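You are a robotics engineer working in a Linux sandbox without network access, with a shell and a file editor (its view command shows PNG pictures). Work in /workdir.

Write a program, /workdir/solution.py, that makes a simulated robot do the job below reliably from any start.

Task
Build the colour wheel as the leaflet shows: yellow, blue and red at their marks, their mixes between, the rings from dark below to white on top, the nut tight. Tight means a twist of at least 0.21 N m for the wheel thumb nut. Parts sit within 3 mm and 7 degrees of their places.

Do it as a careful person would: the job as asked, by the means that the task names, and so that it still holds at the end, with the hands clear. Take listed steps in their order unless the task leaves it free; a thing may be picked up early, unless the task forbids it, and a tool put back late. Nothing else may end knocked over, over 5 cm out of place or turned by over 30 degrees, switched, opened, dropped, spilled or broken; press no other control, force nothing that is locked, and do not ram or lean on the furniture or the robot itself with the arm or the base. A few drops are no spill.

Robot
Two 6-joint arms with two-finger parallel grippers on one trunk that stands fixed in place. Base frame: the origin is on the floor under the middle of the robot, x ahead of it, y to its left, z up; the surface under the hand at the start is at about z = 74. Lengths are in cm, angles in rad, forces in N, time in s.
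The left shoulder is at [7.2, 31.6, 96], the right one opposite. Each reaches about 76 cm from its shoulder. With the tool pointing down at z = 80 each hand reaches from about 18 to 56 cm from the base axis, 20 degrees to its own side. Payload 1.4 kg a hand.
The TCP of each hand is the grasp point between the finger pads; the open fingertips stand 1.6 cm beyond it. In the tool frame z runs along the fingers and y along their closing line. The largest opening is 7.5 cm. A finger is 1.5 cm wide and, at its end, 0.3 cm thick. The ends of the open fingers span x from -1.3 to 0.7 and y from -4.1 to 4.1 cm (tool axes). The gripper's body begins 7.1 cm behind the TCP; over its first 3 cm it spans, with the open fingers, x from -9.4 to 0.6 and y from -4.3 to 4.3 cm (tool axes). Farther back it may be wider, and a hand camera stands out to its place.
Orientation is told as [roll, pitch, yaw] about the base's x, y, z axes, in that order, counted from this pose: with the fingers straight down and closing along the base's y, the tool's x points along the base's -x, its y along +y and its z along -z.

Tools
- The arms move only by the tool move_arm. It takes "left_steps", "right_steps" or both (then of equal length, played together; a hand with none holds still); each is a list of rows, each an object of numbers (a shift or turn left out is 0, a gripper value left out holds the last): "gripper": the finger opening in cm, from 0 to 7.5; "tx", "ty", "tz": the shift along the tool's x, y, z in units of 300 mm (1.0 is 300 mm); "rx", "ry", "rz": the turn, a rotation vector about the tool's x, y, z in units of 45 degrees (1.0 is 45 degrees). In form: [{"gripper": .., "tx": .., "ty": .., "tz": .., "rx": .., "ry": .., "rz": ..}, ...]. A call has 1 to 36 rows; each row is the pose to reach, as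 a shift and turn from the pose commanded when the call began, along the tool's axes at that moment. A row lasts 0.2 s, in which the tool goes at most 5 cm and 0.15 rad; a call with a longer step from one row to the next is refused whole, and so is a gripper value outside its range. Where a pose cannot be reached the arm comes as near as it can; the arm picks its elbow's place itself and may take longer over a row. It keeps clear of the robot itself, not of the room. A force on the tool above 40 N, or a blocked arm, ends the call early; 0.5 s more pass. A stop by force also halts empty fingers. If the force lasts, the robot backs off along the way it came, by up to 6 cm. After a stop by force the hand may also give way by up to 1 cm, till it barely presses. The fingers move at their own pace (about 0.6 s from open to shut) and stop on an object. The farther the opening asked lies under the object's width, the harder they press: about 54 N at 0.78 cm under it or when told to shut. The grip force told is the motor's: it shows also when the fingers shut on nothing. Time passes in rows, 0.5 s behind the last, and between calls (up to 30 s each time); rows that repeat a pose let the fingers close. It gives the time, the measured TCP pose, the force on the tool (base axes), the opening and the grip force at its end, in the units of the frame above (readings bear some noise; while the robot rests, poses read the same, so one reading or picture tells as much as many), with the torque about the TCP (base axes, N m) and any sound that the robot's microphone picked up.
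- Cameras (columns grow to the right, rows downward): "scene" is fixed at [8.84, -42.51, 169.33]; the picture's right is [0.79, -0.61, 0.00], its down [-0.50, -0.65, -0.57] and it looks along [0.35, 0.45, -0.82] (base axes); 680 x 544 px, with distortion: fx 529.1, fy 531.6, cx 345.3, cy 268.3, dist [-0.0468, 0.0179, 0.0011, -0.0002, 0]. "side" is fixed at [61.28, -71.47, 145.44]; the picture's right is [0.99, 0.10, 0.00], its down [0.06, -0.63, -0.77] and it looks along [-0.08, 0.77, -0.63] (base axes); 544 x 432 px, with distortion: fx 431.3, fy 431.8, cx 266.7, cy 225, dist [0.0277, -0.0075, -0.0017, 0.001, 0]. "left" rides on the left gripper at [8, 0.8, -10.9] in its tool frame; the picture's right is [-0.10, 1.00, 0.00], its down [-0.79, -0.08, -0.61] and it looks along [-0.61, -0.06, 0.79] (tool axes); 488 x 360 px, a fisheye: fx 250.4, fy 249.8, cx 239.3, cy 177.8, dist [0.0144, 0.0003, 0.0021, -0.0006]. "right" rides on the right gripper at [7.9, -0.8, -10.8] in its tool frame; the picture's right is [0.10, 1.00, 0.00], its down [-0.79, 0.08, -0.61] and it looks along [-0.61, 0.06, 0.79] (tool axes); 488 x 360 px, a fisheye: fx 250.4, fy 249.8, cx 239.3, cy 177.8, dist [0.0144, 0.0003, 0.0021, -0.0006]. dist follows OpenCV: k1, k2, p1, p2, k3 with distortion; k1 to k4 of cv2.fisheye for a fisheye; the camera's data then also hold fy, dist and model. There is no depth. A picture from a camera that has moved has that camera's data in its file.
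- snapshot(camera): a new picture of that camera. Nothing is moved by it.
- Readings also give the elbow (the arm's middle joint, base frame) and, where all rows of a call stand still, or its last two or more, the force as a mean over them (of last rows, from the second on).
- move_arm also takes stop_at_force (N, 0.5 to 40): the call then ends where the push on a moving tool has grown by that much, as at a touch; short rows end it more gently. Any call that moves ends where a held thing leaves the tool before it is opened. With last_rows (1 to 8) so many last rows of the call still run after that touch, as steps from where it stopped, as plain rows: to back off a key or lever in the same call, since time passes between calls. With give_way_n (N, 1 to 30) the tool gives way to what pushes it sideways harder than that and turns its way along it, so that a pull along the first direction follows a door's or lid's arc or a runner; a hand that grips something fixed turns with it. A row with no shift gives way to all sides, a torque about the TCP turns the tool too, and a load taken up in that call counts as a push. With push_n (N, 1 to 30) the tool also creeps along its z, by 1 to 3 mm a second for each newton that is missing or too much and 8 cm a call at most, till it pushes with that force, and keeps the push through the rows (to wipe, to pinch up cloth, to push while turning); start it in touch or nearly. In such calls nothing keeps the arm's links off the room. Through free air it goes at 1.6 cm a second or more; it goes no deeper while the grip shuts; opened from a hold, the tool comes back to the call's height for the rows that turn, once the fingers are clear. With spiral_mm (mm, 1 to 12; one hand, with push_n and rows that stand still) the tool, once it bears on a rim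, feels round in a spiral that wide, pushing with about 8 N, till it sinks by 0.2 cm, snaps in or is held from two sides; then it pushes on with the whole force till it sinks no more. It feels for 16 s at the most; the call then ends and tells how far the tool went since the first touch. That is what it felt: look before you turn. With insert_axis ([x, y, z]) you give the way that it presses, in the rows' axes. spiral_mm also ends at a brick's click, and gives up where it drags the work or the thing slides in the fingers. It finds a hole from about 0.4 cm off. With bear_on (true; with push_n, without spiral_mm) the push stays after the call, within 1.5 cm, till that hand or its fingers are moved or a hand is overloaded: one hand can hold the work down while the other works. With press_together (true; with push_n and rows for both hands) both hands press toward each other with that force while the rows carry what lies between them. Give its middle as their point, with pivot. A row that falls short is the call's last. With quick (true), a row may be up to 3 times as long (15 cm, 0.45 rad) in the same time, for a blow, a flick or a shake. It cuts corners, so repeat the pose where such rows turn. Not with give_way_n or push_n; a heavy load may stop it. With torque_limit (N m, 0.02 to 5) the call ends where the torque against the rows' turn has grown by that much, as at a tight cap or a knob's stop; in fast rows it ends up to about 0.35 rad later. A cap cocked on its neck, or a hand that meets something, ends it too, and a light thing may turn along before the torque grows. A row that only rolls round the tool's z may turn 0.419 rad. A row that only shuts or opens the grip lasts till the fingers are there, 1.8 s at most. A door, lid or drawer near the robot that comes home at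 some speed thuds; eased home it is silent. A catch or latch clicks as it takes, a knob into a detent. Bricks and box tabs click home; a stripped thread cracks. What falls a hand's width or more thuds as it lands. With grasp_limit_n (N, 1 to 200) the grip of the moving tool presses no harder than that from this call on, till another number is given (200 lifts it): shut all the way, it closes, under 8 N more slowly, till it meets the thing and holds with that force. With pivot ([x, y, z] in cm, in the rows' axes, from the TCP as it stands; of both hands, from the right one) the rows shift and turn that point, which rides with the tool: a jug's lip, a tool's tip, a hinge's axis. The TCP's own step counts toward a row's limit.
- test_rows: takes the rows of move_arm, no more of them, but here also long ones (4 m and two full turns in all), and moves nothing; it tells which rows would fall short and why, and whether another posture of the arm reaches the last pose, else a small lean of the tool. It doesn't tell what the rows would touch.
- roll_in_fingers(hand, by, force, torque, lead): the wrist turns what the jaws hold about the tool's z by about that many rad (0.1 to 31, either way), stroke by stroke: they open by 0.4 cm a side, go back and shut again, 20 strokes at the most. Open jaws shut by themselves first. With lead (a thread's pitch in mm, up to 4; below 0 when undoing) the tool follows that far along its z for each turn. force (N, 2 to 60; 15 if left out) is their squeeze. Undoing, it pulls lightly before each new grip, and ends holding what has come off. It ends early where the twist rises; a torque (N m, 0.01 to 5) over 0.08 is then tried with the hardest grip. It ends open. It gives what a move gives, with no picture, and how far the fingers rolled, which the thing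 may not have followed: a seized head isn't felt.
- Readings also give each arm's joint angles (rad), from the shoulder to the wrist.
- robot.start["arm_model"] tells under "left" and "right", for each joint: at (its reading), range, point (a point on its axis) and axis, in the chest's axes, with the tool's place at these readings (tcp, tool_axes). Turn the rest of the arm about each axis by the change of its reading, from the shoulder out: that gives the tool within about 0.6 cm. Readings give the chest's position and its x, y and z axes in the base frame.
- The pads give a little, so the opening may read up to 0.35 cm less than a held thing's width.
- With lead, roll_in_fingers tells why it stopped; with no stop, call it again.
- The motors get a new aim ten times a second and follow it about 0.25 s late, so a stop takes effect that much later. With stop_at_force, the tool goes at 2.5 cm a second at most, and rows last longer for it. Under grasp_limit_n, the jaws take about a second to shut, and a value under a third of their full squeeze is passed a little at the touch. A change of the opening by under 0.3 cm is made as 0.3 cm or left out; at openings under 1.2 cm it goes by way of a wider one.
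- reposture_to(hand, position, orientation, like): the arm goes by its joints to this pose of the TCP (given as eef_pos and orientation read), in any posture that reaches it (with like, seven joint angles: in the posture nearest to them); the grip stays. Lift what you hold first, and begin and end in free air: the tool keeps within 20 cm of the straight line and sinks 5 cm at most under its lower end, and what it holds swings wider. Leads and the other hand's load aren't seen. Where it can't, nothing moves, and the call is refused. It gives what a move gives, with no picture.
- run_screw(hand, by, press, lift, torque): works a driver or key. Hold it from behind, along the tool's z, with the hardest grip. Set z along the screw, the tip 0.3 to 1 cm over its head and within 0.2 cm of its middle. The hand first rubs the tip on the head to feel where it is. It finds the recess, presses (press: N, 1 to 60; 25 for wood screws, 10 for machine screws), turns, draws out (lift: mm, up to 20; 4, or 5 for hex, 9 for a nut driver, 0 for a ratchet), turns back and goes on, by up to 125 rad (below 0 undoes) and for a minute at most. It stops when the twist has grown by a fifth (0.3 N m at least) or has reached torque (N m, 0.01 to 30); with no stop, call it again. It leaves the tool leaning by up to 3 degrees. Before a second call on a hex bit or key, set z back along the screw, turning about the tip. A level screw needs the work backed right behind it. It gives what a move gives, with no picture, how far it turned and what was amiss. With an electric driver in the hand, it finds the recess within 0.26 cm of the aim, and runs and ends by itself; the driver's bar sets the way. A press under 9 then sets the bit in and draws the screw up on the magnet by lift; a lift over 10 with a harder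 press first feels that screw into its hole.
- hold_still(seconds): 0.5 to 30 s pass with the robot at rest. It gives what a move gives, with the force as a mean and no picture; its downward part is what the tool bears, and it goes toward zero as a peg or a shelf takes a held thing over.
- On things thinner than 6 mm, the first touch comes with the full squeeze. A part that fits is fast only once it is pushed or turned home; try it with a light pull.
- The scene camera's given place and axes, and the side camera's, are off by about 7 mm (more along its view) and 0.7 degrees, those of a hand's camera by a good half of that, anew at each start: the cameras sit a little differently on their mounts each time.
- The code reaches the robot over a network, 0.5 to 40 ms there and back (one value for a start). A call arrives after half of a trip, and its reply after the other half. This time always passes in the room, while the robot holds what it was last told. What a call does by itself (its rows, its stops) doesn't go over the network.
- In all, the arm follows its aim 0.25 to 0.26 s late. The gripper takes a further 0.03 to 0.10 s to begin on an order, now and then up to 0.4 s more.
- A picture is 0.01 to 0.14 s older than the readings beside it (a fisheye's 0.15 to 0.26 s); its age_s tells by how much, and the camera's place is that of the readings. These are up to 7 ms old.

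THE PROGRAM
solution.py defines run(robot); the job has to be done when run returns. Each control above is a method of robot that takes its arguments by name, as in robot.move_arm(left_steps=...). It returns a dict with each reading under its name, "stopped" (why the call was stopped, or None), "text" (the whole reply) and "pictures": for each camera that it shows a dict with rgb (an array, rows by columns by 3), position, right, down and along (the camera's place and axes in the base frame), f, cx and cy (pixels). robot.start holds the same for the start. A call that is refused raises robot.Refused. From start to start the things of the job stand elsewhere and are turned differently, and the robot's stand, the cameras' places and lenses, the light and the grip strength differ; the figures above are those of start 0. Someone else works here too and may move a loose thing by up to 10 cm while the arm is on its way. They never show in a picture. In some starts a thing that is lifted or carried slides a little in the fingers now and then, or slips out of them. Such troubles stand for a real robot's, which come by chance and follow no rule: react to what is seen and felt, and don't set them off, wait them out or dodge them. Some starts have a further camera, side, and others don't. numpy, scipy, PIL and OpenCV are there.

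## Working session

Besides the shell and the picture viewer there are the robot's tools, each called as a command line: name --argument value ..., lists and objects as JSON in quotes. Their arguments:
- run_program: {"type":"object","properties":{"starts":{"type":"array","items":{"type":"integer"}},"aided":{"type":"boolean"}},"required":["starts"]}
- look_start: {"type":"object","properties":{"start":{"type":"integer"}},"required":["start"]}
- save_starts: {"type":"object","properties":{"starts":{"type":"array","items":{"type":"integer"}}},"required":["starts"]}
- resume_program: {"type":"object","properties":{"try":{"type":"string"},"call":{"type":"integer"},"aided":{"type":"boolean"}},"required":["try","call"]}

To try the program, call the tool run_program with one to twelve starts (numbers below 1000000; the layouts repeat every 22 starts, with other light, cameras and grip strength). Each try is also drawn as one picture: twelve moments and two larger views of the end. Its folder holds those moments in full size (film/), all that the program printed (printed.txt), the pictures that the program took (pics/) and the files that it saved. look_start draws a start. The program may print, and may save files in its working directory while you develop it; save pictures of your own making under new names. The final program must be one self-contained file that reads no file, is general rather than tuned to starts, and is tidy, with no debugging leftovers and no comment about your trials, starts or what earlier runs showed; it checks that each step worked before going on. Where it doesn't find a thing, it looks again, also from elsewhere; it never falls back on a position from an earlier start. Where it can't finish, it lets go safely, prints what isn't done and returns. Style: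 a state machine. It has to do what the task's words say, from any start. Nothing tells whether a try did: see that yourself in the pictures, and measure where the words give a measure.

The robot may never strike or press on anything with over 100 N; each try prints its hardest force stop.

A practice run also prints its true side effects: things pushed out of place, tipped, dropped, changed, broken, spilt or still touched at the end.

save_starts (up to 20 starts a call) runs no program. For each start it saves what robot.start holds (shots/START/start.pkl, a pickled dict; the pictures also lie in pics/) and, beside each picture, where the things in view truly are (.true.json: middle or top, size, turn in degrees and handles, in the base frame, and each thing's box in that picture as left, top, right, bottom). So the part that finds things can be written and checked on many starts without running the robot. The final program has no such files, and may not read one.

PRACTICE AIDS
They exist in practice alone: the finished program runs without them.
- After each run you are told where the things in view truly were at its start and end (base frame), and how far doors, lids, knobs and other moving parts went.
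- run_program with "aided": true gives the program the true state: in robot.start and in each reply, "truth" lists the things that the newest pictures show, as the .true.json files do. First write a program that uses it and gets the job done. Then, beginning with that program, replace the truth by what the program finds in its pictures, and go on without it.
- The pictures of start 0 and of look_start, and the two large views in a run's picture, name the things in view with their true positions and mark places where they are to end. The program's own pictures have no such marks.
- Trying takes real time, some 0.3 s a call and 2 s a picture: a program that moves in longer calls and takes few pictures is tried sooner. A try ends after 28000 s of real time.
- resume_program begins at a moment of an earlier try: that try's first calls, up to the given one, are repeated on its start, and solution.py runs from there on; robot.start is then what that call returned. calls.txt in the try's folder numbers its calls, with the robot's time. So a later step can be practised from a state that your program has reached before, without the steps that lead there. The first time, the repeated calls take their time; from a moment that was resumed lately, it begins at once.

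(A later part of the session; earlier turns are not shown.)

View /workdir/v/ends.png

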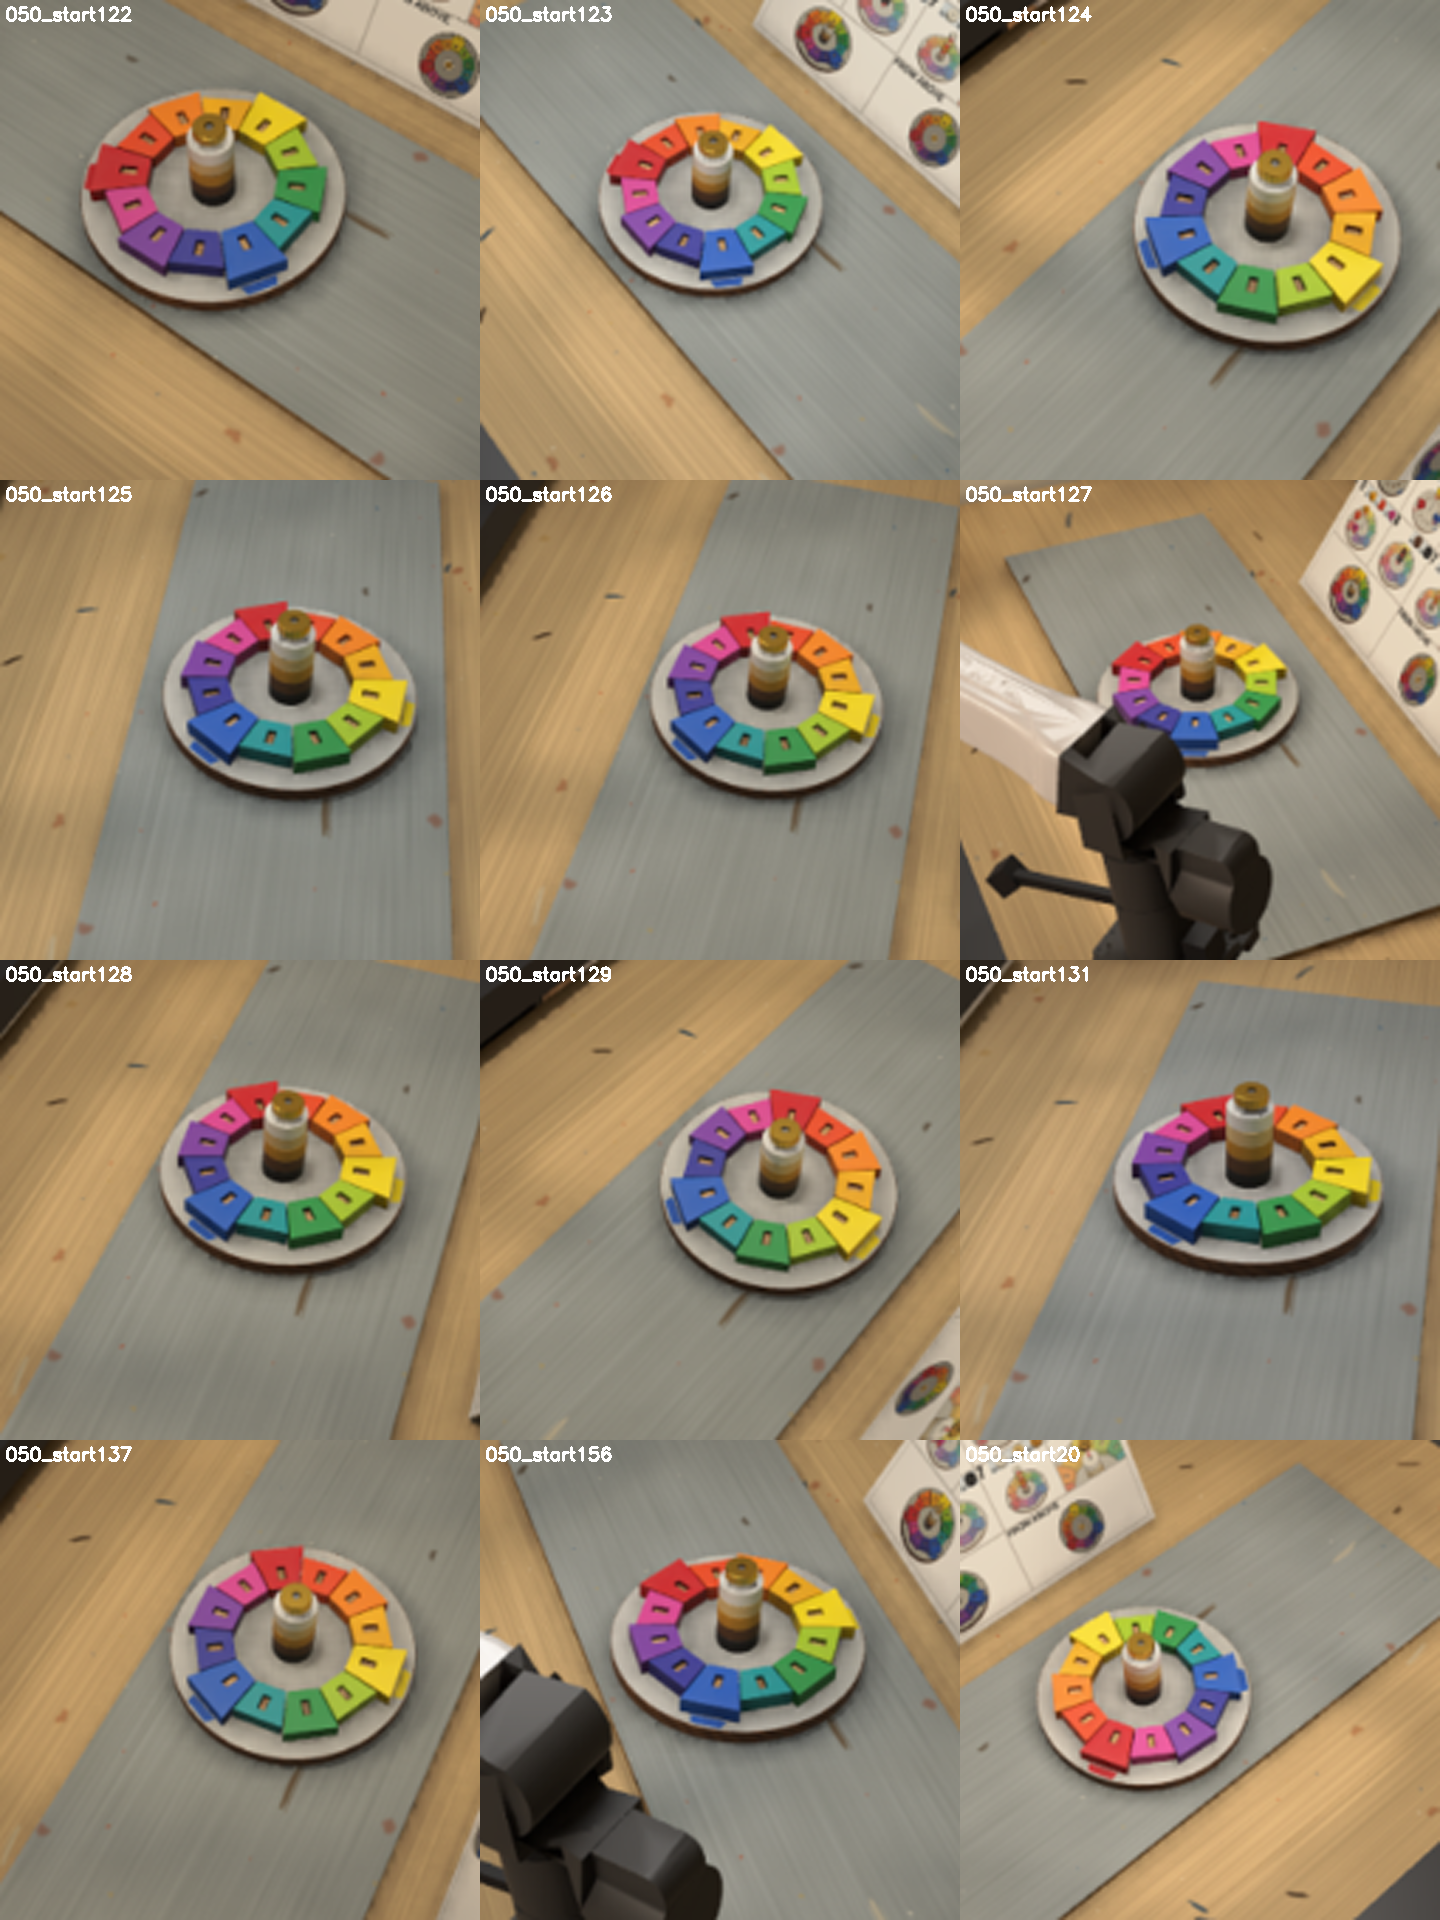

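```bash
cd /workdir; python - <<'P'
import numpy as np
E={
122:"53.1 16.1 -90|61.9 16.2 -90|60.2 12.1 -120|57.4 8.8 -151|53.1 8.0 -180|48.7 8.4 150|46.1 12.0 121|44.6 16.1 92|46.0 20.1 61|48.6 23.8 30|53.0 24.2 0|57.3 23.5 -30|60.1 20.2 -59",
123:"53.6 16.0 -90|62.5 16.1 -89|60.7 12.0 -120|57.9 8.7 -150|53.7 7.8 -180|49.2 8.3 151|46.6 11.9 120|45.1 15.9 90|46.5 20.0 61|49.1 23.6 32|53.5 24.2 0|57.8 23.4 -29|60.6 20.1 -59",
124:"53.7 -4.0 -93|62.5 -4.4 -93|60.5 -8.5 -124|57.5 -11.6 -154|53.2 -12.2 177|48.9 -11.4 147|46.4 -7.7 117|45.2 -3.5 87|46.9 0.5 56|49.7 3.9 27|54.1 4.1 -3|58.3 3.1 -32|61.0 -0.3 -63",
125:"55.1 -3.8 -99|63.9 -5.2 -99|61.5 -8.9 -129|58.2 -11.7 -159|53.9 -11.9 171|49.6 -10.7 141|47.5 -6.8 111|46.7 -2.5 81|48.8 1.3 51|51.9 4.4 22|56.4 4.3 -8|60.4 2.8 -38|62.7 -0.9 -69",
126:"53.4 -4.6 -94|62.2 -5.3 -94|60.2 -9.2 -125|57.1 -12.2 -155|52.8 -12.7 176|48.4 -11.9 146|46.1 -8.2 116|44.9 -4.0 86|46.7 0.0 56|49.5 3.3 26|54.0 3.5 -3|58.2 2.4 -34|60.8 -1.1 -65",
127:"53.1 11.1 -84|61.9 12.0 -84|60.5 7.8 -114|58.0 4.2 -144|53.9 3.0 -174|49.4 3.0 156|46.4 6.3 126|44.6 10.2 96|45.6 14.4 66|47.9 18.3 36|52.3 19.2 5|56.6 18.9 -24|59.7 15.8 -54",
128:"53.1 6.1 -85|61.8 7.0 -84|60.5 2.8 -115|58.0 -0.8 -144|53.8 -2.0 -175|49.3 -1.9 155|46.4 1.4 126|44.6 5.3 96|45.7 9.5 65|47.9 13.4 35|52.3 14.3 6|56.6 13.9 -25|59.7 10.9 -54",
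129:"54.5 -3.5 -92|63.4 -3.9 -92|61.4 -7.9 -123|58.5 -11.1 -152|54.2 -11.7 178|49.8 -11.0 147|47.3 -7.4 116|46.0 -3.2 88|47.6 0.8 58|50.4 4.3 28|54.8 4.6 -2|59.1 3.7 -32|61.7 0.3 -62",
131:"53.5 1.1 -88|62.3 1.4 -88|60.6 -2.7 -119|57.9 -6.1 -149|53.7 -7.0 -179|49.3 -6.6 153|46.5 -3.2 121|44.9 0.9 91|46.3 5.0 63|48.8 8.7 32|53.2 9.3 2|57.5 8.6 -28|60.4 5.4 -59",
137:"53.4 6.0 -86|62.3 6.7 -86|60.8 2.4 -116|58.2 -1.1 -145|54.0 -2.1 -176|49.6 -2.0 154|46.7 1.4 124|45.0 5.4 94|46.1 9.6 64|48.5 13.4 34|52.9 14.1 5|57.2 13.6 -26|60.2 10.6 -56",
156:"54.6 -2.6 -94|63.4 -3.3 -93|61.4 -7.2 -123|58.3 -10.3 -154|54.0 -10.8 176|49.7 -10.0 147|47.3 -6.2 116|46.2 -2.0 86|47.9 1.9 57|50.8 5.4 26|55.2 5.5 -3|59.4 4.4 -34|61.9 0.9 -64",
20:"54.9 1.2 -94|63.7 0.6 -93|61.6 -3.4 -124|58.6 -6.5 -154|54.3 -7.0 175|49.9 -6.1 146|47.5 -2.4 116|46.4 1.8 85|48.1 5.7 56|51.0 9.1 26|55.4 9.3 -4|59.6 8.2 -34|62.2 4.8 -63"}
for s,t in E.items():
    a=np.array([r.split() for r in t.split('|')],float);w,b=a[0],a[1:];k=np.arange(12)
    ang=np.radians(w[2]+90-30*k);R=6.23+np.array([5.3,3.9,4.6,3.9])[k%4]/2
    d=np.hypot(b[:,0]-w[0]-R*np.cos(ang),b[:,1]-w[1]-R*np.sin(ang));y=(b[:,2]-w[2]+30*k+180)%360-180
    calls=[l.split() for l in open(f'runs/050_start{s}/calls.txt')]
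    print(s,'worst %.1f mm %.0f deg'%(10*d.max(),abs(y).max()),'calls',len(calls),'resyncs at',[c[0] for c in calls[3:] if 'reposture' in c[-1]])
P
ls runs/050_start125/pics | head -8; ls runs/050_start125/pics | wc -l
```

```text
122 worst 1.3 mm 2 deg calls 866 resyncs at ['842', '853']
123 worst 1.1 mm 2 deg calls 985 resyncs at []
124 worst 0.9 mm 1 deg calls 804 resyncs at ['149', '199', '789']
125 worst 0.9 mm 1 deg calls 802 resyncs at ['776', '787', '800']
126 worst 1.0 mm 1 deg calls 821 resyncs at ['489', '500']
127 worst 1.1 mm 1 deg calls 824 resyncs at ['798', '809']
128 worst 1.9 mm 1 deg calls 792 resyncs at ['778', '791']
129 worst 0.9 mm 2 deg calls 894 resyncs at ['110', '154']
131 worst 1.4 mm 1 deg calls 836 resyncs at []
137 worst 1.1 mm 1 deg calls 843 resyncs at ['360', '364']
156 worst 1.1 mm 1 deg calls 832 resyncs at []
20 worst 1.0 mm 1 deg calls 817 resyncs at []
000_left.json
000_left.png
000_right.json
000_right.png
000_scene.json
000_scene.png
000_side.json
000_side.png
380
```

```bash
cd /workdir; ls runs/050_start124/pics | sed -n 9,20p; python - <<'P'
import glob,cv2,numpy as np,os
rows=[]
for s,c in [(124,149),(126,489),(129,110),(137,360)]:
    d=f'runs/050_start{s}'
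    calls=[l.split() for l in open(d+'/calls.txt')]
    snaps=[int(x[0]) for x in calls if x[-1]=='snapshot']
    files=[f for f in sorted(glob.glob(d+'/pics/*.png')) if not os.path.basename(f).startswith('000')]
    print(s,len(snaps),len(files),[' '.join((x[0],x[1],x[-1][:4])) for x in calls[c-14:c+4]])
    i=max(k for k,n in enumerate(snaps) if n<c)
    t=[]
    for k in range(i-2,i+3):
        im=cv2.resize(cv2.imread(files[k]),(400,295));cv2.putText(im,f'{s} c{snaps[k]} {os.path.basename(files[k])}',(4,16),0,0.5,(0,255,255),2);t.append(im)
    rows.append(np.hstack(t))
cv2.imwrite('v/a.png',np.vstack(rows))
P
```

```text
006_scene.json
006_scene.png
007_scene.json
007_scene.png
010_left.json
010_left.png
011_left.json
011_left.png
013_left.json
013_left.png
016_left.json
016_left.png
124 188 188 ['136 349.0 move', '137 352.1 move', '138 352.1 snap', '139 356.6 move', '140 358.3 move', '141 361.1 move', '142 361.1 snap', '143 369.0 move', '144 371.6 move', '145 372.9 move', '146 374.2 move', '147 375.8 move', '148 378.5 move', '149 379.3 repo', '150 384.9 move', '151 384.9 snap', '152 392.6 move', '153 392.6 snap']
126 190 190 ['476 1293.4 move', '477 1293.4 snap', '478 1296.1 move', '479 1296.1 snap', '480 1299.8 move', '481 1301.4 move', '482 1304.1 move', '483 1304.1 snap', '484 1307.2 move', '485 1308.5 move', '486 1309.9 move', '487 1311.4 move', '488 1314.1 move', '489 1314.9 repo', '490 1318.0 move', '491 1318.0 snap', '492 1323.7 move', '493 1323.7 snap']
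129 198 198 ['97 237.2 move', '98 237.9 move', '99 242.1 move', '100 242.1 snap', '101 245.5 move', '102 245.5 snap', '103 249.3 move', '104 250.8 move', '105 253.6 move', '106 254.9 move', '107 256.2 move', '108 257.8 move', '109 260.5 move', '110 261.3 repo', '111 266.8 move', '112 266.8 snap', '113 273.6 move', '114 273.6 snap']
137 196 196 ['347 946.8 move', '348 948.9 move', '349 951.5 move', '350 955.6 move', '351 955.6 snap', '352 960.4 move', '353 962.4 move', '354 964.1 move', '355 965.4 move', '356 967.2 move', '357 968.5 move', '358 970.1 move', '359 972.8 move', '360 973.6 repo', '361 977.6 move', '362 977.6 snap', '363 984.5 move', '364 985.2 repo']
```

View /workdir/v/a.png

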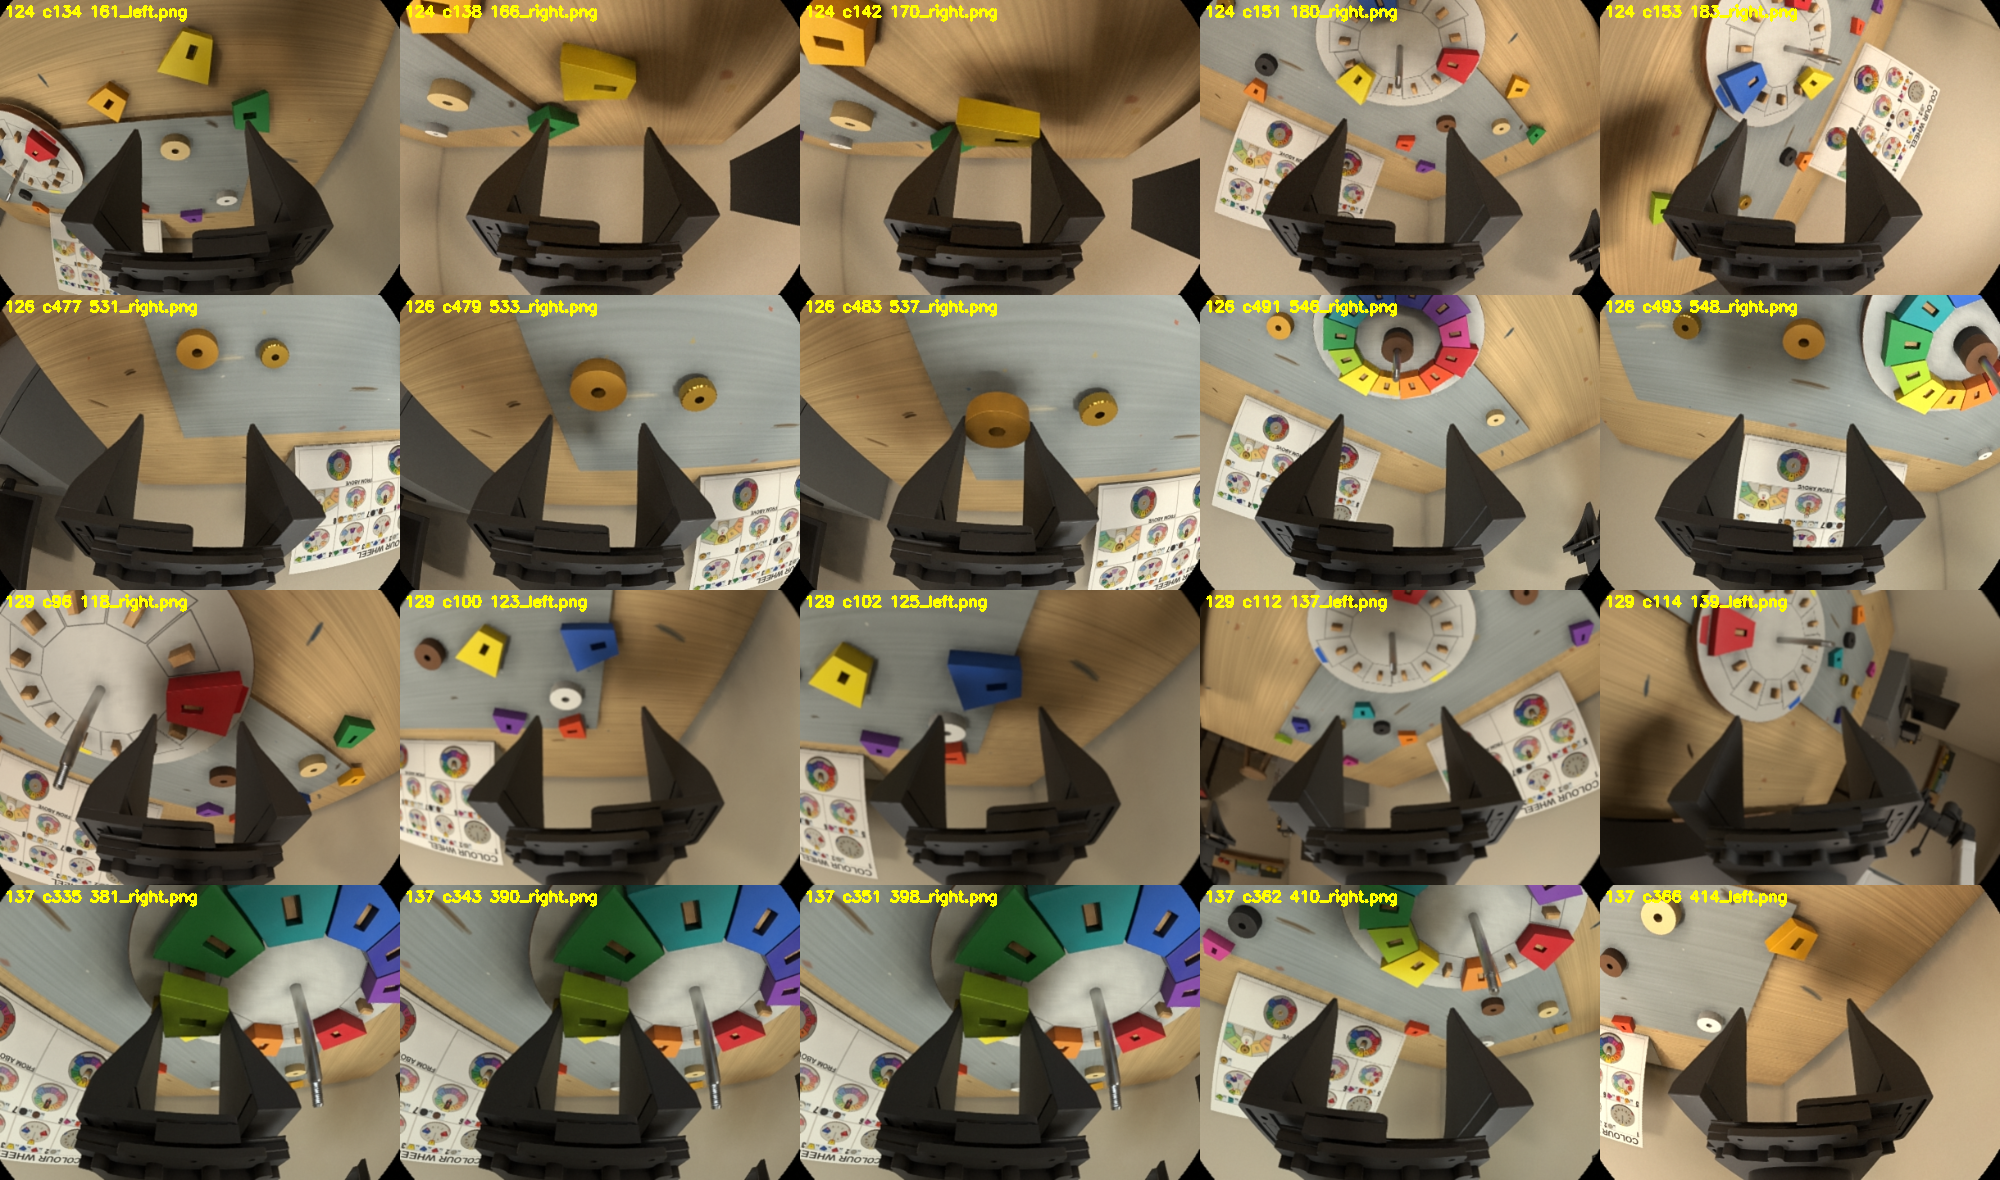

